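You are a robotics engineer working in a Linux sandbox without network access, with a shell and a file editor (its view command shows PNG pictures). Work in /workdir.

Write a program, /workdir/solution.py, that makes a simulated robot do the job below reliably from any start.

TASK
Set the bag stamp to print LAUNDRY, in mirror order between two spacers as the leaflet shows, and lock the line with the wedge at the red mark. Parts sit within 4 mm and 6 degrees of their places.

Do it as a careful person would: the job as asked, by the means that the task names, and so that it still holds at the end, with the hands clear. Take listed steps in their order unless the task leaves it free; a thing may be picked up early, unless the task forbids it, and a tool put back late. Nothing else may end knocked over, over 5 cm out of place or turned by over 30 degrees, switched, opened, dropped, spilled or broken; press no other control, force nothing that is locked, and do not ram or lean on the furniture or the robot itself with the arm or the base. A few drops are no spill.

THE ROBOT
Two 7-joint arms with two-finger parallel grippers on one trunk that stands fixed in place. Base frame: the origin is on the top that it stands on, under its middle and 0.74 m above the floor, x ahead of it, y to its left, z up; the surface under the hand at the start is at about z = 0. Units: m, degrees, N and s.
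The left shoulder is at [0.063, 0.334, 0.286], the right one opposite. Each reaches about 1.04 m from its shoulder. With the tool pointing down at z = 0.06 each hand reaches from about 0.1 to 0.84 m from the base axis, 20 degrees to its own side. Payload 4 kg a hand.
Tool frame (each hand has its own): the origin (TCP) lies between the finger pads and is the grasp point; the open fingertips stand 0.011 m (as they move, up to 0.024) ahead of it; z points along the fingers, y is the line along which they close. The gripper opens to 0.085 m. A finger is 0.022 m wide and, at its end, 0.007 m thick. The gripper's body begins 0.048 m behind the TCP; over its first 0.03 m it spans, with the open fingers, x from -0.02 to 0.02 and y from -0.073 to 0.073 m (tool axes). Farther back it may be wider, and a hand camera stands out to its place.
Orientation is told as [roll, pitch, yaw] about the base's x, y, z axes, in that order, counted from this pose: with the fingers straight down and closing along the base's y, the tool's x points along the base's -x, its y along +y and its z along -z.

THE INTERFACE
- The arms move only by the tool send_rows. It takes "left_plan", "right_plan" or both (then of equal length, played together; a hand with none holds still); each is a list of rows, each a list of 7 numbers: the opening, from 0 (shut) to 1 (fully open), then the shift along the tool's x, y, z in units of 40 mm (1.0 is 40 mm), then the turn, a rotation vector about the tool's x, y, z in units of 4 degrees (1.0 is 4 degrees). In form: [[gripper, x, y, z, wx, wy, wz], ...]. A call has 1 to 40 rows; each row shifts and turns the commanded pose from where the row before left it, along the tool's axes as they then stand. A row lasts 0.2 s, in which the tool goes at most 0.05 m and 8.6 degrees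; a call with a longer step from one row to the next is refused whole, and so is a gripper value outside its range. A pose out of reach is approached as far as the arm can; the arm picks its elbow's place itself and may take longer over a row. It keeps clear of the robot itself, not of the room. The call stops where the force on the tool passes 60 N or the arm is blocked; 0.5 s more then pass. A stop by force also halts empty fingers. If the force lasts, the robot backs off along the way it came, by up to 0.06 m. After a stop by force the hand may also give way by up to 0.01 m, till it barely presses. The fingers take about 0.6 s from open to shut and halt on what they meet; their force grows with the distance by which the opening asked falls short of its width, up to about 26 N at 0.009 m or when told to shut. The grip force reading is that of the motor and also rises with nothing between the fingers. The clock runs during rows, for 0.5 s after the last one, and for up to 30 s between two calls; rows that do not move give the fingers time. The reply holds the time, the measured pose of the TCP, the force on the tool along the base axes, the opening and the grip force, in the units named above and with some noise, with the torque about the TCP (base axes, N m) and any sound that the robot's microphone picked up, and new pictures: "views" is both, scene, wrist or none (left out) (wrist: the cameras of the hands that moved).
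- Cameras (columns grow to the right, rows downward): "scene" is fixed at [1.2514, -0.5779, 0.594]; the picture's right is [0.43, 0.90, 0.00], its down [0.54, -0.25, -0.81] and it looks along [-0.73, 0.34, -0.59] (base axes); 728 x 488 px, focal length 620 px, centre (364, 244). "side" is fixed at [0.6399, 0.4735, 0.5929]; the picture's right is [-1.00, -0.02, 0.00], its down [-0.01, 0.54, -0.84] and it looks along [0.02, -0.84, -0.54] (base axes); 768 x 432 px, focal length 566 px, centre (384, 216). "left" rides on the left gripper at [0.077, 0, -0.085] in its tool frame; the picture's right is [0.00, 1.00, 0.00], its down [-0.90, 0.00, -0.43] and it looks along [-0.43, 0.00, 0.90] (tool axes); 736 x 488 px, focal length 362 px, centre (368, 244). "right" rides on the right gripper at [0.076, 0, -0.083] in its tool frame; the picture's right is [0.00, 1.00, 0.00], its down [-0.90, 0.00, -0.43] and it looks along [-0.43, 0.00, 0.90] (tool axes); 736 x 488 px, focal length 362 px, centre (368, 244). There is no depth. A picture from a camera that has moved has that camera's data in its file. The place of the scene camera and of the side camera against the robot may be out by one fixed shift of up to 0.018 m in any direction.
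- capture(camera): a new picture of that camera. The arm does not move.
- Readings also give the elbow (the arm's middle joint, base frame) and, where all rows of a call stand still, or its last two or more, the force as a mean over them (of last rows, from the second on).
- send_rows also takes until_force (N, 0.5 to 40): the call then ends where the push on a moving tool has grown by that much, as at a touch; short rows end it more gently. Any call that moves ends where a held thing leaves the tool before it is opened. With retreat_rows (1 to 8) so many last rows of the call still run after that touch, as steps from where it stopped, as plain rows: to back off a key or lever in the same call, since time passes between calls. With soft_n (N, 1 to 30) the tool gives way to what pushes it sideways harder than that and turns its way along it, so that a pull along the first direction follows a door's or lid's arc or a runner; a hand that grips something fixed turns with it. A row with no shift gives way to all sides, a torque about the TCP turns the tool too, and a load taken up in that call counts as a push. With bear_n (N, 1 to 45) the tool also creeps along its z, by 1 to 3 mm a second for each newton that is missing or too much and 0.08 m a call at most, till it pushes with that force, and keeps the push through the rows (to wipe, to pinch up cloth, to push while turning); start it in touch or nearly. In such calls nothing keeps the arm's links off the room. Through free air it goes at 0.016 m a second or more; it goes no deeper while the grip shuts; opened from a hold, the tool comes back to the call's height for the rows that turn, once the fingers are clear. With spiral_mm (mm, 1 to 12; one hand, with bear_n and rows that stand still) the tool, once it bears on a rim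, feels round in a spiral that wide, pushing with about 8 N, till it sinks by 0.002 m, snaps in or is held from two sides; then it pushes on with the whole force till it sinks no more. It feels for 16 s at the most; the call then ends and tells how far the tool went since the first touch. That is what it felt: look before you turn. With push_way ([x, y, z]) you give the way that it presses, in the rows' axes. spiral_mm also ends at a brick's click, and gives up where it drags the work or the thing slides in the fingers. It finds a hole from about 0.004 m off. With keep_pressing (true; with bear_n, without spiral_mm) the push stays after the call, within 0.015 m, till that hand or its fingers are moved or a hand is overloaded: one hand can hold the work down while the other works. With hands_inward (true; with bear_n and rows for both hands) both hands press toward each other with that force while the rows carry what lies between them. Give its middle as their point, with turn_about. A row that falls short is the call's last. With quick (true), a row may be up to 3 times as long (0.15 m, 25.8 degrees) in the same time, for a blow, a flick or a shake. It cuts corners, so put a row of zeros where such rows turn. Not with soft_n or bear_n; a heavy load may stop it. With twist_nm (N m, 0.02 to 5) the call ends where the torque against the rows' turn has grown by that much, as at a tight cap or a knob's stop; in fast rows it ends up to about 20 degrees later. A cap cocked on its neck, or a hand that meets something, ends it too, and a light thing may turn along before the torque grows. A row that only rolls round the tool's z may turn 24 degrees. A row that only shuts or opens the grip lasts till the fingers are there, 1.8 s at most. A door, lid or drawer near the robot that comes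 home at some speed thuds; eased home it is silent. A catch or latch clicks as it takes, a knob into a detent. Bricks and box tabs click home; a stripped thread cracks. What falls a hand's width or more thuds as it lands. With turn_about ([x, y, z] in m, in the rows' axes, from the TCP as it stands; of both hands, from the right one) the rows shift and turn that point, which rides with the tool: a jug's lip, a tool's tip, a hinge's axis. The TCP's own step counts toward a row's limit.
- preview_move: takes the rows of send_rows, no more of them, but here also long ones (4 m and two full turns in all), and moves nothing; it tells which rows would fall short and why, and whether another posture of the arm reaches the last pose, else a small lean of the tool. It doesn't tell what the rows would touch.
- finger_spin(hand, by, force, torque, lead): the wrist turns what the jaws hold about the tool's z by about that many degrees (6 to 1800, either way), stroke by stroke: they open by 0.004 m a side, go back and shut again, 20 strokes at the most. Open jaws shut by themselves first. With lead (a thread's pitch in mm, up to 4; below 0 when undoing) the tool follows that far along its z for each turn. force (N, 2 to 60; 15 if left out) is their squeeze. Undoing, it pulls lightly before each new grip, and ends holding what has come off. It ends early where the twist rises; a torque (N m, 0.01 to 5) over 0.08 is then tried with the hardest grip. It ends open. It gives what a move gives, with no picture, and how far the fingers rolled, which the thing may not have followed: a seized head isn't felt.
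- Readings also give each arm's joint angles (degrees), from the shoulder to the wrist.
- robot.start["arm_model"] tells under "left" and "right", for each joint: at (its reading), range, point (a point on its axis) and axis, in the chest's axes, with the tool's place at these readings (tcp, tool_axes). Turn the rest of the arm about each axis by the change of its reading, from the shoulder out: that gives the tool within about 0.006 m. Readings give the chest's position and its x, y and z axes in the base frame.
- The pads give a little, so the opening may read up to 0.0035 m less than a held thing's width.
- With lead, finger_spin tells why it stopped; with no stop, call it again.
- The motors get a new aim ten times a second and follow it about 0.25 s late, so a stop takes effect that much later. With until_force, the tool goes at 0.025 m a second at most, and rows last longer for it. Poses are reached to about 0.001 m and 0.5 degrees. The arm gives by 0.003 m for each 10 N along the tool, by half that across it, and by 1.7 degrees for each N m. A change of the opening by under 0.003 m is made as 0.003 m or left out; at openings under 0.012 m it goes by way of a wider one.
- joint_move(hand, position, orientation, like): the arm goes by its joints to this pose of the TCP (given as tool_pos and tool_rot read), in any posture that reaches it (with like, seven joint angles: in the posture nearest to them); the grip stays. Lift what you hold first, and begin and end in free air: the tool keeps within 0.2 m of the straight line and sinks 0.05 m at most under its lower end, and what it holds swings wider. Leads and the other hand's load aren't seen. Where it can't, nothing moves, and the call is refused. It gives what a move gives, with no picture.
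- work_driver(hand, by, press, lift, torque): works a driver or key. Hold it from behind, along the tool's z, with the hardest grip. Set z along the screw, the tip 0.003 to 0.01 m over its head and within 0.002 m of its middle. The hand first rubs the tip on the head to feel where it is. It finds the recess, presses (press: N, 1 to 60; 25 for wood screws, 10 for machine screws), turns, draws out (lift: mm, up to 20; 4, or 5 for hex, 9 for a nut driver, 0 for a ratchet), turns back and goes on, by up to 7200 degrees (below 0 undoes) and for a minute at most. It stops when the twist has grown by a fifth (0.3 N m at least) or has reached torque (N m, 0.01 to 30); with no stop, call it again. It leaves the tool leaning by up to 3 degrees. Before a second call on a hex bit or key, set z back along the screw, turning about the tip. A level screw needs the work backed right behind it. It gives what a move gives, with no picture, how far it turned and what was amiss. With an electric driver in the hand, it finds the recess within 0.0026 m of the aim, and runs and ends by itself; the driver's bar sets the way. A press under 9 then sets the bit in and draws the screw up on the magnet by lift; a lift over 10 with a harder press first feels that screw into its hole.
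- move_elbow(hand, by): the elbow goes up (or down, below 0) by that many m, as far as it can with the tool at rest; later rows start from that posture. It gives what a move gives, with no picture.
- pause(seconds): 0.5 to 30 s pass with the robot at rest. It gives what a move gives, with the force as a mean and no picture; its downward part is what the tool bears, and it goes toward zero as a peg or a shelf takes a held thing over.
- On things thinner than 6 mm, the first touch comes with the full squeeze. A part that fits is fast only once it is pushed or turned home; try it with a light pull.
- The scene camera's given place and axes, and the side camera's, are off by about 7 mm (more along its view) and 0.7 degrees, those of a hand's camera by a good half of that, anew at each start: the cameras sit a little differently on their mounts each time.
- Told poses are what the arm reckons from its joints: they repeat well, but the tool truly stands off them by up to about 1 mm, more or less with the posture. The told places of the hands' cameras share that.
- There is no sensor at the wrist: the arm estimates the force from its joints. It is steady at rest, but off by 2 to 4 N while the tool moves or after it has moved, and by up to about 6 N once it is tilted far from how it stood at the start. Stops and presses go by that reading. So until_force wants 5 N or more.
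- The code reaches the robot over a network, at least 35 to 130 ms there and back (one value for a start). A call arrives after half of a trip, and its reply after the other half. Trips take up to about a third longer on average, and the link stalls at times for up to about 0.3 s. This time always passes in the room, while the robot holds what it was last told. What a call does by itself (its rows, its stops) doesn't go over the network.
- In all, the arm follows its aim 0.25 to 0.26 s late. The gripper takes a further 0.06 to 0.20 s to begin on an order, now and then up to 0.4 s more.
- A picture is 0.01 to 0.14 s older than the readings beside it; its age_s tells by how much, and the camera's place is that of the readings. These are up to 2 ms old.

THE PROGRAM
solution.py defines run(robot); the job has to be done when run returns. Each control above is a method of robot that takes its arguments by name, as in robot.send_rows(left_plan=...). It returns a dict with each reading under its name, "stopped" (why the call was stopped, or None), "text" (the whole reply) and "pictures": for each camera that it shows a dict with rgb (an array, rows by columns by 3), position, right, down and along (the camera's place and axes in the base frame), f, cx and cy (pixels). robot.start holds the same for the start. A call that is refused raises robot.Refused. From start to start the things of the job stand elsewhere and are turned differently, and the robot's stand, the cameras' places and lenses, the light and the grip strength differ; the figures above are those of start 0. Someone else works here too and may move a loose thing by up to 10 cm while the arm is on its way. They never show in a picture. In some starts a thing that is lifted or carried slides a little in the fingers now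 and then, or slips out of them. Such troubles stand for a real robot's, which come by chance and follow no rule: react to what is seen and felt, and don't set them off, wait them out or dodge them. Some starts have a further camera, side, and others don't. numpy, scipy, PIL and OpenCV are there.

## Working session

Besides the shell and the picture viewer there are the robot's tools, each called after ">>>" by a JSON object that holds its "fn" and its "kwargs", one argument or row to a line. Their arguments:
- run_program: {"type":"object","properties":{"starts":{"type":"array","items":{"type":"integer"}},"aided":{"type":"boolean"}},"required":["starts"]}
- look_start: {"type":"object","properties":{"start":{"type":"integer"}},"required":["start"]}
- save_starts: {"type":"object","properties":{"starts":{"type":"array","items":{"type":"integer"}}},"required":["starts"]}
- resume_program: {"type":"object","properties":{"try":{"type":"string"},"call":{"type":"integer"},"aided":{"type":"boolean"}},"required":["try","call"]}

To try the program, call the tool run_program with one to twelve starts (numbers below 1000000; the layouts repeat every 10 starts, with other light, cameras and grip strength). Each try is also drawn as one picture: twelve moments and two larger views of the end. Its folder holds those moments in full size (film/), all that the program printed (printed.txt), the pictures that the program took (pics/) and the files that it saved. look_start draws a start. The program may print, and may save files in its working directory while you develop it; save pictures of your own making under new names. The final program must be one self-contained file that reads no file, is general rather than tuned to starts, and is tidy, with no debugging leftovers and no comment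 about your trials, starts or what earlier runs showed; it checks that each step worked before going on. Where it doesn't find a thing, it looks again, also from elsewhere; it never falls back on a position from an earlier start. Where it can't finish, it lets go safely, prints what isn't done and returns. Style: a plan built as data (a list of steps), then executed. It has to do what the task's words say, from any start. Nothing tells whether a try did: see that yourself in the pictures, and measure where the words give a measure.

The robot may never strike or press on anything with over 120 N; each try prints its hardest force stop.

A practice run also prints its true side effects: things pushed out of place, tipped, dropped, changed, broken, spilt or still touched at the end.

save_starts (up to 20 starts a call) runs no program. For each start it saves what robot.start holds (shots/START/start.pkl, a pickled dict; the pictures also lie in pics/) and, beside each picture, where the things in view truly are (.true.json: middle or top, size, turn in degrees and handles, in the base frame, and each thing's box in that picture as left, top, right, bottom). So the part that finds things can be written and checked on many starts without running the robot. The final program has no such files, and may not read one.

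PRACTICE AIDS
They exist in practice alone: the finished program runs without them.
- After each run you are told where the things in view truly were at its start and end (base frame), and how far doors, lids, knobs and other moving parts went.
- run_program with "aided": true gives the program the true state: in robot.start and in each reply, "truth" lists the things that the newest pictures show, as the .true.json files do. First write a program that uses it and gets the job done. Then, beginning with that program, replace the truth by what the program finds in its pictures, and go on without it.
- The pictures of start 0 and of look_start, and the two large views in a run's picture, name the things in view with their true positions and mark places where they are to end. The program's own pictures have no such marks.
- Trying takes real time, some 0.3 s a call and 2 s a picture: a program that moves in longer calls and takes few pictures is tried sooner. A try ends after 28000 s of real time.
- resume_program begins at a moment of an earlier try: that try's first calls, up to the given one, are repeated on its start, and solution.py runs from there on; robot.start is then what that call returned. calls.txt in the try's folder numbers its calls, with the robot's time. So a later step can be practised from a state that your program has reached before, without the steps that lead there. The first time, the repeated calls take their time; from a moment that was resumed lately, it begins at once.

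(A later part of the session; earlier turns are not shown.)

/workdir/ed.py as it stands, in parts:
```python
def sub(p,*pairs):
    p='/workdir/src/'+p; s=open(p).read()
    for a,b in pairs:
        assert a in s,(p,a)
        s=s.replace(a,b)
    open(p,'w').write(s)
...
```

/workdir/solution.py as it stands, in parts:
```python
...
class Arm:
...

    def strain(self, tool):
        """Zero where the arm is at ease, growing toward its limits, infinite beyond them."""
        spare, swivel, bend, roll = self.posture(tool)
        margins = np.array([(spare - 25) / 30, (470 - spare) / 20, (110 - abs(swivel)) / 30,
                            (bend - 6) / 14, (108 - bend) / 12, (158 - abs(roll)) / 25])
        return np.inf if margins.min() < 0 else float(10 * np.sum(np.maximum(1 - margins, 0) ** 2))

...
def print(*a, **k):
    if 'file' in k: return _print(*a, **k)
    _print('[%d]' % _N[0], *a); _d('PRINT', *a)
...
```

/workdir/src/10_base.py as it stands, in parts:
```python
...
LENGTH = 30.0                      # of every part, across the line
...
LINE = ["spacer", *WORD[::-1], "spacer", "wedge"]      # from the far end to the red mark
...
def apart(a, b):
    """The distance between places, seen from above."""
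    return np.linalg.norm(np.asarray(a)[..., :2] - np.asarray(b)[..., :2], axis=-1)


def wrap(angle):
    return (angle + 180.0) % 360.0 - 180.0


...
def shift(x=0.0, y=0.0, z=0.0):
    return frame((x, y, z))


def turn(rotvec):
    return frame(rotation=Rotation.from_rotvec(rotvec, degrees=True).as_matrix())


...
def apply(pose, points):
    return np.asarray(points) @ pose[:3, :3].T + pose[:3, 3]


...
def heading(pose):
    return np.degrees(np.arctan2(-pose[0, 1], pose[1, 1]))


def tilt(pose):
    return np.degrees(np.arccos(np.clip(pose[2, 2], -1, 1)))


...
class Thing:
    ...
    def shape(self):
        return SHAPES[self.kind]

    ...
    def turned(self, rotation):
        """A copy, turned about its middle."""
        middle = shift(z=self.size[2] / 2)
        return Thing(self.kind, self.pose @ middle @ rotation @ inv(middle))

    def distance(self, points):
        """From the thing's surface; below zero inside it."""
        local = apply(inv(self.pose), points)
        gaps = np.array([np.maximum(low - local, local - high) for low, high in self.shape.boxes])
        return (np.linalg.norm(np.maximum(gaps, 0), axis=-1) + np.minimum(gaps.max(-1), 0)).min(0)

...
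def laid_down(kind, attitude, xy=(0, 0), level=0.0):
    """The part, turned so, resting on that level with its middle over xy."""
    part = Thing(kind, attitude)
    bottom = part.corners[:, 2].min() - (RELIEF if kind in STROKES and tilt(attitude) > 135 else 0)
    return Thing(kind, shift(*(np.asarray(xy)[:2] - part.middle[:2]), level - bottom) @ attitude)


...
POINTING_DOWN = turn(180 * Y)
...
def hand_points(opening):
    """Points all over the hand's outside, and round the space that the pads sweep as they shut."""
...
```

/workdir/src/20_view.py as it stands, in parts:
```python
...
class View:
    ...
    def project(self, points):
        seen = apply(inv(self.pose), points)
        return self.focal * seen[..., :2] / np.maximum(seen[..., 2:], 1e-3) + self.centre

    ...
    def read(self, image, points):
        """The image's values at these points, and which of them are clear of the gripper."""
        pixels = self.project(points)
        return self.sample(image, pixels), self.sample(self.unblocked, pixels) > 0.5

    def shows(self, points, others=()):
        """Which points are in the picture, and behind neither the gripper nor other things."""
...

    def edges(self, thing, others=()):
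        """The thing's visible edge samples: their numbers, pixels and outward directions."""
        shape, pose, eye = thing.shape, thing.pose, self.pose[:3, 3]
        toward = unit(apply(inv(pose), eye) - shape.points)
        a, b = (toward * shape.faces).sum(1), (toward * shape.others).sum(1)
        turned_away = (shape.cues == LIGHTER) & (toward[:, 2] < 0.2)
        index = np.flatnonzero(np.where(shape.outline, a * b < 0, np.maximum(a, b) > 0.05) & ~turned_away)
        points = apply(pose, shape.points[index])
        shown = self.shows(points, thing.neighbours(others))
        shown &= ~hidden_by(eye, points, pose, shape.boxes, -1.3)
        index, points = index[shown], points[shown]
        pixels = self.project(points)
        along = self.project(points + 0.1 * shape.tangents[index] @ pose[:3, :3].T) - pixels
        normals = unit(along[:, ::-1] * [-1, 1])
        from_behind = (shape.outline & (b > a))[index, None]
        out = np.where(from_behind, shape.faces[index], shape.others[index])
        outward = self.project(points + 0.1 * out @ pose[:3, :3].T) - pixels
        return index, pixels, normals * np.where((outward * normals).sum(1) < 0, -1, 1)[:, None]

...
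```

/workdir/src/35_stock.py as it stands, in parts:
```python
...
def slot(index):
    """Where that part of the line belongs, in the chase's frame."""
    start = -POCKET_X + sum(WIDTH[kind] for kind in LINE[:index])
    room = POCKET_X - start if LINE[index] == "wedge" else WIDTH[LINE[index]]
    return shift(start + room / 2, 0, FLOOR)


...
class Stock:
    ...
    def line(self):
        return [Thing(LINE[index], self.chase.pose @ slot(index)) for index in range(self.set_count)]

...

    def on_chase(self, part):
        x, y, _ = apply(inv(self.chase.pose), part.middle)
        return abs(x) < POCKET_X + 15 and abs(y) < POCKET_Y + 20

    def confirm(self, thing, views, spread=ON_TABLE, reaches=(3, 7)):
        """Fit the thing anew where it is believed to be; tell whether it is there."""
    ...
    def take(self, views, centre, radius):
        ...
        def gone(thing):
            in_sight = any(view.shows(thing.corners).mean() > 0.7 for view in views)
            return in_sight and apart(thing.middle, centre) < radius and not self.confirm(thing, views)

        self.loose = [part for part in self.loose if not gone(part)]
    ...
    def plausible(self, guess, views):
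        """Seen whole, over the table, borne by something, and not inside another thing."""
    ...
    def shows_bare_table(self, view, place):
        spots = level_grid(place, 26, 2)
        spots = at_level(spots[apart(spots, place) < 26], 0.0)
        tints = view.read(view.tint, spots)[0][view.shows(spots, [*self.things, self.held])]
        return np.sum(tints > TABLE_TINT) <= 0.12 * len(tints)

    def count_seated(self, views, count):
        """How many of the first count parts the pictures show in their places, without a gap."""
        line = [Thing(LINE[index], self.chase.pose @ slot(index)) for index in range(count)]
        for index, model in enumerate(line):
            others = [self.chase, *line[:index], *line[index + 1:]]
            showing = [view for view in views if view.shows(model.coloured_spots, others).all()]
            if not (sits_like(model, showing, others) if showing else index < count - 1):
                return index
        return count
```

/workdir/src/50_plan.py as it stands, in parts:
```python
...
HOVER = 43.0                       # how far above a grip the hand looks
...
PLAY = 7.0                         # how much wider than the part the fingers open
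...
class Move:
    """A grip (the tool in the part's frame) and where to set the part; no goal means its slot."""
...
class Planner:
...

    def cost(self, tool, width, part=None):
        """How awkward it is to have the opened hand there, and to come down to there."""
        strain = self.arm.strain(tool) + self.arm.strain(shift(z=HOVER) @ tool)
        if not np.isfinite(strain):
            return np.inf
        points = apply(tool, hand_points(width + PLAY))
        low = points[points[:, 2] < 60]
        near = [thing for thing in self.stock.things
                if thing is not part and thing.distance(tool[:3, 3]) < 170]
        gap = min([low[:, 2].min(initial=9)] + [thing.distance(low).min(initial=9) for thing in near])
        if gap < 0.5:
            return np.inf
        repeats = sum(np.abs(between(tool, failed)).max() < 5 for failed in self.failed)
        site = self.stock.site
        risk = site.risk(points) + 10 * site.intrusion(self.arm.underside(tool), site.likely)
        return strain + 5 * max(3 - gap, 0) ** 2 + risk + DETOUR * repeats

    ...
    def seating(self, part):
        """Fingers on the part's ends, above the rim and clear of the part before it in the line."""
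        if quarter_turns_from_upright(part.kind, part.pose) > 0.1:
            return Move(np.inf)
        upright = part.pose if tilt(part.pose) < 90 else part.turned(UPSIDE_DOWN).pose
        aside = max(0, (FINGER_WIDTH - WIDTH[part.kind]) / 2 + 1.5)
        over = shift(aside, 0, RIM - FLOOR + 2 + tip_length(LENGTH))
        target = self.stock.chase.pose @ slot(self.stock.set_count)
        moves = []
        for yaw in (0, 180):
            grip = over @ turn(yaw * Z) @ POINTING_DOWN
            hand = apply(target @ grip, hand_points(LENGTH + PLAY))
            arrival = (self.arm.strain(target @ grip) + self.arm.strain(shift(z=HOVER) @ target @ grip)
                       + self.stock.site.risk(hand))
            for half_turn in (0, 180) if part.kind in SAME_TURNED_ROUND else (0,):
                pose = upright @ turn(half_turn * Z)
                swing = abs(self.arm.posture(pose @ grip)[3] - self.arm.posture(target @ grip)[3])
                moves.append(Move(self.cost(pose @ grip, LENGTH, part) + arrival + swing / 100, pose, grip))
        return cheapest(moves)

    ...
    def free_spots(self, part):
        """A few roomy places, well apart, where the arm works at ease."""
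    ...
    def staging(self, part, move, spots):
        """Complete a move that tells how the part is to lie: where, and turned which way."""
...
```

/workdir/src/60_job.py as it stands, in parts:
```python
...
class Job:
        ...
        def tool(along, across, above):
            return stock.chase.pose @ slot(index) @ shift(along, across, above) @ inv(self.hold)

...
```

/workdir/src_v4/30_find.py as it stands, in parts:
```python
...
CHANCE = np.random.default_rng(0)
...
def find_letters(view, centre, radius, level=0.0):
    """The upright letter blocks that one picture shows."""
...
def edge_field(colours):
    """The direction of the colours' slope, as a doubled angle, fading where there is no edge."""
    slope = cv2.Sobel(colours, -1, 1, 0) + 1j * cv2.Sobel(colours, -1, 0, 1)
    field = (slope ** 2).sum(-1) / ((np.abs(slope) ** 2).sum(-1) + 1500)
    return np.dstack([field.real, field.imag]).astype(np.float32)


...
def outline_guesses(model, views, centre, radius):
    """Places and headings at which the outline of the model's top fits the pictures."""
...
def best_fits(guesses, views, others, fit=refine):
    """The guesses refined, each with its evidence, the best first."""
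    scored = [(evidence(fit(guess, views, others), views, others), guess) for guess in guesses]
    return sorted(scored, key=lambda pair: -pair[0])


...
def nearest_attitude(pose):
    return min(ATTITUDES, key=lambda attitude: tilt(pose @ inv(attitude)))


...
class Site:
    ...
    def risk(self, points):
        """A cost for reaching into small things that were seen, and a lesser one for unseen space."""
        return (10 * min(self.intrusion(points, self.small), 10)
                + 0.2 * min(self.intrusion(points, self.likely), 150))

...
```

```bash
cd /workdir && cat src/60_job.py; cat hooks.py xp_fault.py; cat lg.sh
```

```text
# ---------------------------------------------------------------- the job

SURVEY_HEIGHT = 290.0
SURVEYS = [                        # distance and bearing from the shoulder, yaw against that bearing
    [(550, -10, 90), (550, 8, 90), (550, 26, 90), (550, 26, 270), (550, 8, 270), (550, -10, 270)],
    [(620, -25, 50), (620, 0, 50), (620, 35, 130), (430, 35, 180), (430, 0, 230), (620, -15, 310),
     (620, 10, 310)],
]
SURVEYED = 430.0                   # radius of the area that a survey covers
NEARBY = 140.0                     # and of that seen in a look round one place
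ATTEMPTS = 10
GAP = 3.5                          # left to the line while a part goes down into the pocket
ACROSS = (0, 0, 0.6, -0.6, 0, 1.2, -1.2)       # where to try it, from the pocket's middle
WEDGE_PUSH = 25.0


class Job:
    def __init__(self, robot):
        self.arm, self.idle_arm = Arm(robot, "right"), Arm(robot, "left")
        self.stock = Stock()
        self.planner = Planner(self.arm, self.stock)
        self.middle = self.arm.shoulder + 550 * X + 50 * Y
        self.hold, self.width, self.busy_at, self.line_in_doubt = None, None, None, False

    def insist(self, step, *arguments):
        """Do the step; after a trouble, see how things stand and go on from there."""
        for attempt in range(ATTEMPTS):
            try:
                if attempt:
                    self.recover()
                return step(self, *arguments)
            except Trouble as trouble:
                print(f"Looking again: {trouble}.")
        raise GiveUp(f"{ATTEMPTS} attempts did not work")

    def recover(self):
        """Empty the hand, and take stock where the trouble was."""
        trouble_at, self.line_in_doubt = self.busy_at, True
        self.put_away()
        if trouble_at is not None:
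            self.look_round(self.busy_at)
            if apart(trouble_at, self.busy_at) > 50:
                self.look_round(trouble_at)

    # -------- looking

    def make_room(self):
        """Both hands go up, and the idle one aside, out of the pictures and out of the way."""
        idle = self.idle_arm
        for arm in (idle, self.arm):
            arm.travel(tool_pose((*arm.position[:2], SURVEY_HEIGHT + 40), heading(arm.pose)))
        aside = idle.shoulder[:2] + [340, -30]
        yaw = heading(idle.pose) + idle.bearing(aside) - idle.bearing(idle.position)
        idle.travel(tool_pose((*aside, idle.position[2]), yaw))

    def survey(self, stations):
        arm, views = self.arm, []
        self.open_wide()
        for distance, bearing, yaw in stations:
            place = apply(shift(*arm.shoulder) @ turn(bearing * Z), distance * X)
            arm.travel(tool_pose((*place[:2], SURVEY_HEIGHT), bearing + yaw))
            views.append(arm.look())
        return views

    def find_the_kit(self):
        """Survey the table, and find from the same pictures how the camera sits on the hand."""
        stock, camera, views = self.stock, self.arm.camera, []
        for stations in SURVEYS:
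            views += self.survey(stations)
            camera.learn_table_colour(views)
            stock.chase, stock.loose = None, merge_letters(camera, views)
            calibrate(camera, views, stock.loose, (3, 2, 2))
            stock.site = Site(views, stock.things, self.middle, SURVEYED)
            stock.take(views, self.middle, SURVEYED)
            if not stock.missing:
                break
        self.require("chase")
        stock.site = Site(views, stock.things, self.middle, SURVEYED)
        views += self.look_round(stock.chase.middle)
        calibrate(camera, views, stock.things, (3, 3, 2, 2))

    def open_wide(self):
        if not self.stock.held:
            self.arm.asked = FULL_OPENING

    def look_round(self, place):
        """Look at the place from four sides and take stock there."""
        arm, views = self.arm, []
        self.open_wide()
        yaws = (50, 135, 225, 310) if arm.roll < 0 else (310, 225, 135, 50)
        for yaw in arm.bearing(place) + np.array(yaws) + CHANCE.uniform(-10, 10):
            tool = self.planner.vantage(place, yaw, 45, (130, 170, 220, SURVEY_HEIGHT))
            if tool is not None:
                arm.travel(tool)
                views.append(arm.look())
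        if views:
            self.stock.take(views, place, NEARBY)
        return views

    def require(self, kind):
        """Survey again, and from other places, while one of this kind is missing."""
        for stations in SURVEYS:
            if kind in self.stock.missing:
                self.stock.take(self.survey(stations), self.middle, SURVEYED)
        if kind in self.stock.missing:
            raise Trouble(f"the {kind} is nowhere to be seen")

    def overlook_chase(self, half_turn):
        """A picture of the whole chase, if possible looking along it."""
        arm, chase = self.arm, self.stock.chase
        self.open_wide()
        near = heading(arm.aim) + half_turn
        yaws = sorted(heading(chase.pose) + np.arange(0, 360, 90), key=lambda a: abs(wrap(a - near)))
        tools = [self.planner.vantage(chase.middle, yaw, 20, (130, 150)) for yaw in yaws]
        tools.append(tool_pose((*chase.middle[:2], 150), arm.bearing(chase.middle) + 180))
        arm.travel(next(tool for tool in tools if tool is not None))
        return arm.look()

    def check_line(self, count, from_both_ends=False):
        """Keep as set only those of the first count parts that are seen in their places."""
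        stock, views = self.stock, []
        stock.set_count, self.busy_at = count, stock.chase.middle
        for half_turn in (0, 180):
            views.append(self.overlook_chase(half_turn))
            if not stock.confirm(stock.chase, views):
                raise Trouble("the chase is not where it was")
            seated = stock.count_seated(views, count)
            if seated == count and not from_both_ends:
                break
        stock.set_count, self.line_in_doubt = seated, False
        if seated < count:
            raise Trouble(f"the {LINE[seated]} does not sit in its place")

    def check_hold(self, view):
        """See how the part sits in the fingers; it may have slid."""
        part, others = self.stock.held, self.stock.things
        self.check_grip()
        part.pose = view.tool @ self.hold
        fit = refine(Thing(part.kind, part.pose), [view], others, FIRMLY_HELD, view.tool)
        support = edge_support(fit, [view], others)
        if support < BEYOND_DOUBT:
            slid = slid_fit(part, view, others)
            fit = slid if edge_support(slid, [view], others) > support + 0.1 else fit
        if edge_support(fit, [view], others) < CONVINCING:
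            raise Trouble(f"the {part.kind} does not sit in the fingers as it should")
        part.pose, self.hold = fit.pose, inv(view.tool) @ fit.pose

    def check_grip(self):
        if not self.arm.holds(self.width):
            raise Trouble(f"the {self.stock.held.kind} is not in the fingers")

    # -------- moving parts

    def set_parts(self, count):
        """Go on till the first count parts of the line sit in the chase."""
        for _ in range(3 * len(LINE)):
            if self.stock.set_count >= count:
                return
            self.advance()
        raise GiveUp(f"the {LINE[self.stock.set_count]} could not be brought to its place")

    def advance(self):
        """Move one part: the next of the line, or one that is in its way."""
        stock = self.stock
        kind = LINE[stock.set_count]
        self.require("chase")
        self.require(kind)
        strays = [part for part in stock.loose if stock.on_chase(part)]
        if self.line_in_doubt and not strays:
            self.check_line(stock.set_count)
        options = []
        for part in strays or [part for part in stock.loose if part.kind == kind]:
            to_seat = part.kind == kind and len(strays) < 2
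            options.append((self.planner.next_move(part, to_seat), part))
        move, part = min(options, key=lambda option: option[0].cost)
        self.busy_at = part.middle
        if not np.isfinite(move.cost):
            raise Trouble(f"there is no way to grip the {part.kind}")
        self.pick(part, move)
        if move.goal is None:
            self.seat()
        else:
            self.set_down(move.goal, turned_over=tilt(move.pose) > 10)

    def pick(self, part, move):
        arm, stock = self.arm, self.stock
        part.pose, arm.asked = move.pose, move.width + PLAY
        stock.loose.remove(part)
        arm.travel(shift(z=HOVER) @ part.pose @ move.grip)
        if not stock.confirm(part, [arm.look()]):
            raise Trouble(f"the {part.kind} is not where it was")
        tool = part.pose @ move.grip
        between_pads = unit(Z - tool[2, 1] * tool[:3, 1])
        arm.travel(shift(*(HOVER - 10) * between_pads) @ tool)
        if arm.feel(tool, pace=4) > 2.5:
            self.planner.failed.append(tool)
            raise Trouble(f"the fingers met something beside the {part.kind}")
        arm.grip(move.width - 10)
        if not arm.holds(move.width):
            self.planner.failed.append(tool)
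            raise Trouble(f"the fingers missed the {part.kind}")
        stock.held, self.width = part, move.width
        x, _, z = apply(inv(arm.pose), tool[:3, 3])
        self.hold = shift(x, 0, z) @ inv(move.grip)

    def carry(self, pose):
        """Lift the held part and bring it over this pose."""
        arm, foot = self.arm, Thing(self.stock.held.kind, pose).corners[:, 2].min()
        try:
            arm.travel(shift(z=CARRY) @ arm.aim, pace=12)
            self.check_grip()
            arm.travel(shift(z=CARRY - foot) @ pose @ inv(self.hold), pace=20)
        finally:
            self.busy_at = arm.position

    def is_free(self, goal, view):
        """Whether nothing lies where the held part is to be set down."""
        self.check_grip()
        self.stock.held.pose = view.tool @ self.hold
        place = Thing(self.stock.held.kind, goal).middle
        free = self.stock.shows_bare_table(view, place)
        if not free:
            self.planner.taken.append(place)
        return free

    def release(self):
        self.arm.grip(self.width + PLAY)
        self.stock.held = None
        self.arm.rise(HOVER)

    def set_down(self, goal, turned_over):
        arm, stock, part = self.arm, self.stock, self.stock.held
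        self.carry(goal)
        view = arm.look()
        if not self.is_free(goal, view):
            raise Trouble(f"something lies where the {part.kind} was to be set down")
        self.check_hold(view)
        tool = goal @ inv(self.hold)
        if arm.feel(shift(z=4) @ tool, pace=4) < 3:
            arm.feel(shift(z=-3) @ tool, pace=1)
        self.release()
        part.pose = goal
        if not turned_over and stock.confirm(part, [arm.look()]):
            stock.loose.append(part)
        else:
            self.look_round(part.middle)

    def seat(self):
        """Lower the held part into the pocket with a gap, and slide it up against the line."""
        arm, stock = self.arm, self.stock
        index, kind, rim = stock.set_count, stock.held.kind, RIM - FLOOR
        gap = 0.0 if kind == "wedge" else GAP

        def tool(along, across, above):
            return stock.chase.pose @ slot(index) @ shift(along, across, above) @ inv(self.hold)

        def take_aim():
            view = arm.look()
            self.check_hold(view)
            if not stock.sight_along_chase(view):
                raise Trouble("the chase is not where it was")
            if tilt(tool(0, 0, 0) @ POINTING_DOWN) > 8:
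                raise Trouble(f"the {kind} has turned in the fingers")

        self.carry(stock.chase.pose @ slot(index) @ shift(gap))
        take_aim()
        for across in ACROSS:
            if arm.feel(tool(gap, across, rim + 3), pace=4) > 4:
                raise Trouble(f"the {kind} met something above the chase")
            take_aim()
            if arm.feel(tool(gap, across, rim + 1.5), tool(gap, across, 1), pace=2) < 4.5:
                break
        else:
            raise Trouble(f"the {kind} does not go into the pocket")
        if gap:
            arm.feel(tool(-0.6, 0, 1), pace=1)
        arm.feel(shift(z=-3) @ arm.aim, pace=1)
        self.release()
        self.check_line(index + 1)

    def put_away(self):
        """Let go safely: set what is in the fingers on the table, then lift the hand."""
        arm, stock = self.arm, self.stock
        if stock.held and arm.holds(self.width):
            for _ in range(3):
                stock.held.pose = arm.pose @ self.hold
                goal = self.planner.resting_place(stock.held, inv(self.hold), self.width)
                if goal is not None:
                    self.carry(goal)
                if goal is None or self.is_free(goal, arm.look()):
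                    break
            arm.feel(shift(z=-CARRY - 10) @ arm.aim, pace=2)
            self.busy_at = arm.position
            self.release()
        else:
            stock.held = None
            arm.grip(max(arm.asked, arm.opening + PLAY / 2))
            arm.rise(max(0, 85 - arm.position[2]))

    # -------- finishing

    def lock(self):
        """Press the wedge home with the shut fingertips, and see that all sits as it should."""
        arm = self.arm
        self.require("chase")
        self.set_parts(len(LINE))
        top = self.stock.line[-1].pose @ shift(z=HEIGHT["wedge"] + tip_length(0))
        tool = min((top @ turn(yaw * Z) @ POINTING_DOWN for yaw in (0, 180)),
                   key=lambda pose: arm.strain(pose) + len(arm.way(arm.aim, pose, arm.roll)))
        arm.asked = 0.0
        arm.travel(shift(z=25) @ tool)
        arm.feel(shift(z=-2) @ tool, pace=2)
        arm.feel(shift(z=-15) @ tool, pace=1, force=WEDGE_PUSH)
        arm.rise(HOVER)
        self.check_line(len(LINE), from_both_ends=True)

    def withdraw(self):
        self.put_away()
        self.open_wide()
        self.arm.rise(max(0, 180 - self.arm.position[2]), pace=40)


PLAN = [
    ("make room", Job.make_room, ()),
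    ("find the kit", Job.find_the_kit, ()),
    *[(f"set the {kind}", Job.set_parts, (count,)) for count, kind in enumerate(LINE, 1)],
    ("lock the line", Job.lock, ()),
]


def run(robot):
    job = Job(robot)
    for number, (_, step, arguments) in enumerate(PLAN):
        try:
            job.insist(step, *arguments)
        except (GiveUp, robot.Refused) as reason:
            print(f"Stopped: {reason}. Not done: {', '.join(name for name, *_ in PLAN[number:])}.")
            break
    else:
        print(f"The stamp is set to print {WORD} and locked.")
    for _ in range(ATTEMPTS):
        with suppress(Trouble, robot.Refused):
            return job.withdraw()


# ======== dev hooks
import pickle as _pickle, traceback as _tb, copy as _copy, time as _time, re as _re
_LOG = open('dbg.txt', 'w'); _N = [0]; _SNAP = []; _REC = []
def _f(p, n=1): return np.round(p, n).tolist()
def _d(*a): print('[%d]' % _N[0], *a, file=_LOG, flush=True)
class _Rec:
    def __init__(s, robot):
        s._r = robot; s.start = robot.start; s.Refused = robot.Refused; s.log = []; s.last = robot.start; s.truth = None; s.hard = ''
    def __getattr__(s, name):
        f = getattr(s._r, name)
        def call(**kw):
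            r = f(**kw); _N[0] += 1
            q = {k: v for k, v in r.items() if k != 'pictures'}
            q['pictures'] = {c: {k: v for k, v in p.items() if k != 'rgb'} | {'png': cv2.imencode('.png', p['rgb'])[1]} for c, p in r.get('pictures', {}).items()}
            s.log.append((name, kw, q))
            if name == 'move_elbow': _d('elbow', _f(kw['by'], 3), s.last['right_elbow'][2], '->', r['right_elbow'][2], 'j3', s.last['right_joint angles'][2], '->', r['right_joint angles'][2], 'tool', _f(1000 * (np.array(r['right_tool_pos']) - s.last['right_tool_pos'])), 'dt', _f(r['t'] - s.last['t']))
            if 't' in r: s.last = r
            if name == 'capture': s.truth = r.get('truth')
            if r.get('stopped'): _d('stop' if 'as was asked' in r['stopped'] else 'STOPPED', r["stopped"][:70])
            for line in r['text'].split('\n'):
                if line and not line.startswith(('t:', 'left_', 'right_', 'right joints allow', 'left joints allow', 'chest', 'taken', 'stopped', 'truth')) and line != s.hard:
                    _d('TEXT', line[:200])
                    if line.startswith('hardest'): s.hard = line
            return r
        return call
def _true(kind, near):
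    best = None
    for t in _REC[0].truth or []:
        n = t['name'].split(); k = n[1].upper() if n[0] == 'letter' else {'spacer': 'spacer', 'locking': 'wedge', 'stamp': 'chase'}.get(n[0])
        if k == kind and (best is None or np.linalg.norm(1000 * np.array(t['centre']) - near) < np.linalg.norm(1000 * np.array(best['centre']) - near)): best = t
    return best
def _vs(t, axes=np.eye(4)):
    mid = apply(t.pose, (t.size[2] + RELIEF * (t.kind in STROKES)) / 2 * Z); b = _true(t.kind, mid)
    return '' if b is None else 'TRUE-est %s tilt %s/%.0f' % (_f((1000 * np.array(b['centre']) - mid) @ axes[:3, :3]), b['tilt'], tilt(t.pose))
def _wrap(cls, name, after):
    f = getattr(cls, name)
    def g(self, *a, **k):
        before = after(self, a, k, None, None)
        r = f(self, *a, **k); after(self, a, k, r, before if before is not None else 0); return r
    setattr(cls, name, g)
def _confirm(s, a, k, r, b):
    if b is None: return a[0].pose
    o = [t for t in s.things + [s.held] if t and t is not a[0]]
    if len(a[1]) < 2 or not r: _d('confirm' if r else 'CONFIRM', a[0].kind, r, _f(between(b, a[0].pose)), round(shape_support(a[0], a[1], o), 2), _vs(a[0]) if a[0].kind != 'chase' else '')
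def _hold(s, a, k, r, b):
    if b is None:
        t = Thing(s.stock.held.kind, a[0].tool @ s.hold); tr = _vs(t, a[0].tool)
        fit = refine(t, a, s.stock.things, FIRMLY_HELD, a[0].tool); sup = edge_support(fit, a, s.stock.things)
        if sup < BEYOND_DOUBT: _d('UNFIRM', round(sup, 2), tr)
        return s.hold, sup, tr
    _d('hold' if b[1] >= BEYOND_DOUBT else 'HOLD', s.stock.held.kind, _f(between(b[0], s.hold)), round(b[1], 2), round(edge_support(s.stock.held, a, s.stock.things), 2), b[2], '->', _vs(s.stock.held, a[0].tool))
def _feel(s, a, k, r, b):
    if b is not None: _d('feel' if r < 4.5 else 'FEEL', _f(between(a[-1], s.pose)), _f(s.robot.last['right_contact_force']))
def _pick(s, a, k, r, b):
    if b is None:
        _d('PICK', a[0].kind, _f(a[0].middle, 0), 'tilt %.0f cost %.0f lean %.0f w %.0f' % (tilt(a[0].pose), a[1].cost, tilt(a[1].pose @ a[1].grip @ POINTING_DOWN), a[1].width), None if a[1].goal is None else (_f(a[1].goal[:3, 3], 0), round(tilt(a[1].goal))), _f(s.arm.posture(a[1].pose @ a[1].grip), 0))
    else: _d('joints', _f(s.arm.robot.last['right_joint angles'], 0), 'w', round(s.arm.opening, 1))
def _count(s, a, k, r, b):
    if b is None: return
    line = [Thing(LINE[i], s.chase.pose @ slot(i)) for i in range(a[1])]; out = []
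    for i, m in enumerate(line):
        if i < a[1] - 1 and len(a[0]) < 2 and i != r: continue
        o = [s.chase, *line[:i], *line[i + 1:]]; p = refine(Thing(m.kind, m.pose), a[0], o, IN_POCKET, m.pose)
        out.append('%s %s %.2f %.2f' % (m.kind, _f(between(m.pose, p.pose)[[0, 1, 2, 5]]), edge_support(p, a[0], o), face_support(p, a[0], o)))
    _d('seated' if r == a[1] else 'SEATED', r, 'of', a[1], '; '.join(out))
def _take(s, a, k, r, b):
    if b is None:
        _SNAP.append((_N[0], len(a[0]), a[1], a[2], [(t.kind, t.pose) for t in s.loose], s.chase and s.chase.pose, s.set_count, a[0][0].camera.error, a[0][0].camera.table_warmth)); return {id(t) for t in s.loose}, _time.process_time()
    _d('TAKE', len(a[0]), 'missing', s.missing, 'new', [(t.kind, _f(t.middle, 0), round(tilt(t.pose)), round(evidence(t, a[0], s.things), 2), _vs(t)) for t in s.loose if id(t) not in b[0]], 'cpu %.0f' % (_time.process_time() - b[1]))
_wrap(Stock, 'confirm', _confirm); _wrap(Job, 'check_hold', _hold); _wrap(Arm, 'feel', _feel); _wrap(Job, 'pick', _pick)
_wrap(Stock, 'count_seated', _count); _wrap(Stock, 'take', _take)
_print = print
def print(*a, **k):
    if 'file' in k: return _print(*a, **k)
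    _print('[%d]' % _N[0], *a); _d('PRINT', *a)
_run = run
def run(robot):
    rec = _Rec(robot); _REC.append(rec)
    try:
        _run(rec)
    except Exception:
        print(_tb.format_exc())
    finally:
        _pickle.dump((robot.start, rec.log), open('rec.pkl', 'wb')); _pickle.dump(_SNAP, open('snap.pkl', 'wb'))


# ======== fault injection
_F = {'rng': None, 'left': 5, 'chase': 1}
_carry = Job.carry
def _faulty_carry(self, pose):
    if _F['rng'] is None: _F['rng'] = np.random.default_rng(int(_REC[0].start['pictures']['right']['rgb'].sum()))
    rng, arm, kind = _F['rng'], self.arm, self.stock.held.kind
    if 'which' not in _F: _F['which'] = list(rng.choice(10, 4, p=np.array([2, 1, 1, 1, 1, 1, 1, 2, 4, 5]) / 19)); _d('INJECT plan', _F['which'])
    if self.stock.set_count in _F['which']:
        _F['which'].remove(self.stock.set_count)
        foot = Thing(kind, pose).corners[:, 2].min()
        arm.travel(shift(z=CARRY) @ arm.aim, pace=12); self.check_grip()
        goal = shift(z=CARRY - foot) @ pose @ inv(self.hold)
        t = rng.uniform(0, 1) if rng.random() < 0.45 else rng.uniform(0.8, 1)
        (l0, y0), (l1, y1) = lean_and_yaw(arm.aim), lean_and_yaw(goal)
        way = arm.way(arm.aim, goal, arm.roll); w = way[min(int(t * len(way)), len(way) - 1)]
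        at = frame((1 - t) * arm.aim[:3, 3] + t * goal[:3, 3], w[:3, :3])
        lean = 0
        if rng.random() < 0.5:
            lean = rng.uniform(20, 45) * rng.choice([-1, 1]); tl = shift(z=12) @ at @ turn(lean * Y)
            if np.isfinite(arm.strain(tl)) and tilt(tl @ POINTING_DOWN) < 50 and self.stock.site.risk(apply(tl, hand_points(40.0))) < 1: at = tl
            else: lean = 0
        arm.travel(at, pace=20)
        _d('INJECT drop', kind, 't %.2f lean %.0f' % (t, lean), 'in chase frame', _f(apply(inv(self.stock.chase.pose), arm.position), 0))
        asked = arm.asked; arm.grip(self.width + 14); arm.grip(asked)
        self.busy_at = arm.position
        raise Trouble('injected drop')
    _carry(self, pose)
    if _F['chase'] and self.stock.on_chase(Thing(kind, pose)) and rng.random() < 0.06:
        _F['chase'] -= 1
        a = rng.uniform(0, 6.28); r = rng.uniform(20, 100); c = self.stock.chase
        c.pose = shift(r * np.cos(a), r * np.sin(a)) @ c.pose @ turn(rng.uniform(-20, 20) * Z)
        _d('INJECT chase belief', round(r))
Job.carry = _faulty_carry
#!/bin/sh
# capital-letter events of runs
for d in /workdir/runs/$1*; do echo "== $d"; grep -E '^\[[0-9]+\] [A-Z]' $d/dbg.txt | grep -v -E "PICK.*cost [0-9]{1,2} lean 0 w 30 None" | cut -c1-${2:-230}; done
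```

```bash
cd /workdir && rm -rf src_v5 && cp -r src src_v5 && awk 'length > 100 {print FILENAME": "FNR": "length}' src/*.py | wc -l; awk 'length > 100 {print FILENAME":"FNR":"$0}' src/*.py; python -m pyflakes --version; python -m pycodestyle --version; cat ed.py
```

```text
26
src/10_base.py:336:        spans = [np.linspace(*ends, int(np.ceil(side / step)) + 1) for ends, side in zip(solid.T, size)]
src/20_view.py:113:        index = np.flatnonzero(np.where(shape.outline, a * b < 0, np.maximum(a, b) > 0.05) & ~turned_away)
src/30_find.py:36:    tints = np.concatenate([view.read(view.tint, spots)[0][view.shows(spots, near)] for view in views])
src/30_find.py:131:        where, across = np.round(spots * rotation / cell) + half * (1 + 1j), -(along * rotation) ** 2
src/30_find.py:156:    seen = [(view, letter) for view in views for letter in find_letters(view, view.tool[:2, 3], 400)]
src/30_find.py:169:            sightings.append((view, letter, np.array([top, top]), np.eye(2), pixel - view.project(top)))
src/30_find.py:202:    fields = [cv2.GaussianBlur(edge_field(view.image) * cv2.dilate(match, None)[..., None], (0, 0), 1.5)
src/30_find.py:204:    middles, turns = blob + CHANCE.normal(size=(count, 3)) * [3, 3, 6], Rotation.random(count, CHANCE)
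src/30_find.py:223:    return [part.turned(turn(yaw * Z) @ attitude) for attitude in ATTITUDES for yaw in range(0, 360, 90)]
src/30_find.py:263:    """How high the surroundings may be at each place, as far as the pictures could see past them."""
src/30_find.py:283:        self.likely = np.minimum(self.heights, 25 + 2.2 * self.CELL * ndimage.distance_transform_edt(self.heights))
src/30_find.py:298:        """A cost for reaching into small things that were seen, and a lesser one for unseen space."""
src/35_stock.py:40:        return [Thing(LINE[index], self.chase.pose @ slot(index)) for index in range(self.set_count)]
src/35_stock.py:79:        """Confirm the chase from close by; such a look tells its place well only across the line."""
src/35_stock.py:90:            return in_sight and apart(thing.middle, centre) < radius and not self.confirm(thing, views)
src/35_stock.py:110:        fits = best_fits([guess for guess in guesses if self.plausible(guess, views)], views, others)
src/35_stock.py:125:                guesses += outline_guesses(laid_down(kind, attitude, level=level), views, blob, 12)[:2]
src/50_plan.py:49:        gap = min([low[:, 2].min(initial=9)] + [thing.distance(low).min(initial=9) for thing in near])
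src/50_plan.py:74:            arrival = (self.arm.strain(target @ grip) + self.arm.strain(shift(z=HOVER) @ target @ grip)
src/50_plan.py:79:                moves.append(Move(self.cost(pose @ grip, LENGTH, part) + arrival + swing / 100, pose, grip))
src/50_plan.py:109:        """Grips with the tool turned so, that also keep the hand off the table when the part is laid."""
src/50_plan.py:122:                        leaning = sum(tilt(pose @ grip @ POINTING_DOWN) ** 2 for pose in (part.pose, laid))
src/50_plan.py:123:                        yield Move(cost + 1500 / area + off_middle + leaning / 300, part.pose, grip, width, laid)
src/50_plan.py:166:        move = Move(0, part.pose, grip, width, laid_down(part.kind, nearest_attitude(part.pose)).pose)
src/60_job.py:6:SURVEYS = [                        # distance and bearing from the shoulder, yaw against that bearing
src/60_job.py:115:        yaws = sorted(heading(chase.pose) + np.arange(0, 360, 90), key=lambda a: abs(wrap(a - near)))
def sub(p,*pairs):
    p='/workdir/src/'+p; s=open(p).read()
    for a,b in pairs:
        assert a in s,(p,a)
        s=s.replace(a,b)
    open(p,'w').write(s)
def cut(p,a,b,new):
    p='/workdir/src/'+p; s=open(p).read()
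    i=s.index(a); j=s.index(b,i) if b else len(s)
    open(p,'w').write(s[:i]+new+s[j:])
python3.13: No module named pyflakes
python3.13: No module named pycodestyle
```

```bash
cd /workdir && cat > /tmp/e.py <<'EOF'
import sys; sys.path.insert(0,'/workdir')
from ed import *
sub('10_base.py',
("""        spans = [np.linspace(*ends, int(np.ceil(side / step)) + 1) for ends, side in zip(solid.T, size)]
""","""        counts = np.ceil(size / step).astype(int) + 1
        spans = [np.linspace(*ends, count) for ends, count in zip(solid.T, counts)]
"""))
sub('20_view.py',
("""        index = np.flatnonzero(np.where(shape.outline, a * b < 0, np.maximum(a, b) > 0.05) & ~turned_away)
""","""        facing = np.where(shape.outline, a * b < 0, np.maximum(a, b) > 0.05)
        index = np.flatnonzero(facing & ~turned_away)
"""))
sub('30_find.py',
("""    tints = np.concatenate([view.read(view.tint, spots)[0][view.shows(spots, near)] for view in views])
""","""    tints = np.concatenate([view.tints_at(spots, near) for view in views])
"""),
("""        where, across = np.round(spots * rotation / cell) + half * (1 + 1j), -(along * rotation) ** 2
""","""        where = np.round(spots * rotation / cell) + half * (1 + 1j)
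        across = -(along * rotation) ** 2
"""),
("""    seen = [(view, letter) for view in views for letter in find_letters(view, view.tool[:2, 3], 400)]
""","""    seen = [(view, letter) for view in views
            for letter in find_letters(view, view.tool[:2, 3], 400)]
"""),
("""            sightings.append((view, letter, np.array([top, top]), np.eye(2), pixel - view.project(top)))
""","""            offsets = pixel - view.project(top)
            sightings.append((view, letter, np.array([top, top]), np.eye(2), offsets))
"""),
("""    fields = [cv2.GaussianBlur(edge_field(view.image) * cv2.dilate(match, None)[..., None], (0, 0), 1.5)
              for view, match in zip(views, matches)]
    middles, turns = blob + CHANCE.normal(size=(count, 3)) * [3, 3, 6], Rotation.random(count, CHANCE)
""","""    fields = [edge_field(view.image) * cv2.dilate(match, None)[..., None]
              for view, match in zip(views, matches)]
    fields = [cv2.GaussianBlur(field, (0, 0), 1.5) for field in fields]
    middles = blob + CHANCE.normal(size=(count, 3)) * [3, 3, 6]
    turns = Rotation.random(count, CHANCE)
"""),
("""    return [part.turned(turn(yaw * Z) @ attitude) for attitude in ATTITUDES for yaw in range(0, 360, 90)]
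""","""    return [part.turned(turn(yaw * Z) @ attitude)
            for attitude in ATTITUDES for yaw in range(0, 360, 90)]
"""),
('''"""How high the surroundings may be at each place, as far as the pictures could see past them."""''',
 '''"""How high the surroundings may be at each place, as far as the pictures see past them."""'''),
("""        self.likely = np.minimum(self.heights, 25 + 2.2 * self.CELL * ndimage.distance_transform_edt(self.heights))
""","""        inward = self.CELL * ndimage.distance_transform_edt(self.heights)
        self.likely = np.minimum(self.heights, 25 + 2.2 * inward)
"""),
('''"""A cost for reaching into small things that were seen, and a lesser one for unseen space."""''',
 '''"""A cost for reaching into small things that were seen, a lesser one for unseen space."""'''))
sub('20_view.py',
("""    def edges(self, thing, others=()):
""","""    def tints_at(self, points, others):
        \"\"\"The tints of those points that show.\"\"\"
        return self.read(self.tint, points)[0][self.shows(points, others)]

    def edges(self, thing, others=()):
"""))
sub('35_stock.py',
("""        return [Thing(LINE[index], self.chase.pose @ slot(index)) for index in range(self.set_count)]
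""","""        return self.seated(self.set_count)
"""),
("""    def on_chase(self, part):
""","""    def seated(self, count):
        \"\"\"The first count parts of the line, as they are to sit.\"\"\"
        return [Thing(LINE[index], self.chase.pose @ slot(index)) for index in range(count)]

    def on_chase(self, part):
"""),
("""        line = [Thing(LINE[index], self.chase.pose @ slot(index)) for index in range(count)]
""","""        line = self.seated(count)
"""),
('''"""Confirm the chase from close by; such a look tells its place well only across the line."""''',
 '''"""Confirm the chase from close by, which tells its place well only across the line."""'''),
("""            in_sight = any(view.shows(thing.corners).mean() > 0.7 for view in views)
            return in_sight and apart(thing.middle, centre) < radius and not self.confirm(thing, views)
""","""            near = apart(thing.middle, centre) < radius
            in_sight = any(view.shows(thing.corners).mean() > 0.7 for view in views)
            return near and in_sight and not self.confirm(thing, views)
"""),
("""        fits = best_fits([guess for guess in guesses if self.plausible(guess, views)], views, others)
""","""        guesses = [guess for guess in guesses if self.plausible(guess, views)]
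        fits = best_fits(guesses, views, others)
"""),
("""                guesses += outline_guesses(laid_down(kind, attitude, level=level), views, blob, 12)[:2]
""","""                model = laid_down(kind, attitude, level=level)
                guesses += outline_guesses(model, views, blob, 12)[:2]
"""),
("""        tints = view.read(view.tint, spots)[0][view.shows(spots, [*self.things, self.held])]
""","""        tints = view.tints_at(spots, [*self.things, self.held])
"""))
sub('50_plan.py',
("""        strain = self.arm.strain(tool) + self.arm.strain(shift(z=HOVER) @ tool)
        if not np.isfinite(strain):
""","""        strain = self.strain(tool)
        if not np.isfinite(strain):
"""),
("""    def cost(self, tool, width, part=None):
""","""    def strain(self, tool):
        return self.arm.strain(tool) + self.arm.strain(shift(z=HOVER) @ tool)

    def cost(self, tool, width, part=None):
"""),
("""        gap = min([low[:, 2].min(initial=9)] + [thing.distance(low).min(initial=9) for thing in near])
""","""        gap = np.min([low[:, 2], *(thing.distance(low) for thing in near)], initial=9)
"""),
("""            hand = apply(target @ grip, hand_points(LENGTH + PLAY))
            arrival = (self.arm.strain(target @ grip) + self.arm.strain(shift(z=HOVER) @ target @ grip)
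                       + self.stock.site.risk(hand))
""","""            hand = apply(target @ grip, hand_points(LENGTH + PLAY))
            arrival = self.strain(target @ grip) + self.stock.site.risk(hand)
"""),
("""                moves.append(Move(self.cost(pose @ grip, LENGTH, part) + arrival + swing / 100, pose, grip))
""","""                cost = self.cost(pose @ grip, LENGTH, part) + arrival + swing / 100
                moves.append(Move(cost, pose, grip))
"""),
('''"""Grips with the tool turned so, that also keep the hand off the table when the part is laid."""''',
 '''"""Grips with the tool turned so, that keep the hand off the table as the part is laid."""'''),
("""                        leaning = sum(tilt(pose @ grip @ POINTING_DOWN) ** 2 for pose in (part.pose, laid))
                        yield Move(cost + 1500 / area + off_middle + leaning / 300, part.pose, grip, width, laid)
""","""                        leans = [tilt(pose @ grip @ POINTING_DOWN) for pose in (part.pose, laid)]
                        cost += 1500 / area + off_middle + np.dot(leans, leans) / 300
                        yield Move(cost, part.pose, grip, width, laid)
"""),
("""        move = Move(0, part.pose, grip, width, laid_down(part.kind, nearest_attitude(part.pose)).pose)
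        return self.staging(part, move, self.free_spots(part)).goal
""","""        laid = laid_down(part.kind, nearest_attitude(part.pose)).pose
        return self.staging(part, Move(0, part.pose, grip, width, laid), self.free_spots(part)).goal
"""))
sub('60_job.py',
("SURVEYS = [                        # distance and bearing from the shoulder, yaw against that bearing",
 "SURVEYS = [                        # distance and bearing from the shoulder, yaw from that bearing"),
("""        yaws = sorted(heading(chase.pose) + np.arange(0, 360, 90), key=lambda a: abs(wrap(a - near)))
""","""        yaws = heading(chase.pose) + np.arange(0, 360, 90)
        yaws = sorted(yaws, key=lambda yaw: abs(wrap(yaw - near)))
"""))
EOF
python /tmp/e.py && awk 'length > 100 {print FILENAME":"FNR":"$0}' src/*.py; ./mk.sh && python - <<'EOF'
import ast,re
s=open('/workdir/solution.py').read()
t=ast.parse(s)
names=set()
for n in ast.walk(t):
    if isinstance(n,(ast.FunctionDef,ast.ClassDef)): names.add(n.name)
    if isinstance(n,ast.Name) and isinstance(n.ctx,ast.Store): names.add(n.id)
    if isinstance(n,ast.Attribute) and isinstance(n.ctx,ast.Store): names.add(n.attr)
    if isinstance(n,ast.arg): names.add(n.arg)
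    if isinstance(n,ast.alias): names.add(n.asname or n.name)
for k in sorted(names):
    if len(re.findall(r'\b'+re.escape(k)+r'\b',s))<2: print('once',k)
# unused locals
for f in ast.walk(t):
    if isinstance(f,ast.FunctionDef):
        st={n.id for n in ast.walk(f) if isinstance(n,ast.Name) and isinstance(n.ctx,ast.Store)}|{a.arg for a in f.args.args}
        ld={n.id for n in ast.walk(f) if isinstance(n,ast.Name) and isinstance(n.ctx,ast.Load)}
        u=st-ld-{'_','self'}
        if u: print(f.name,u)
EOF
```

```text
1774 solution.py
once run
```

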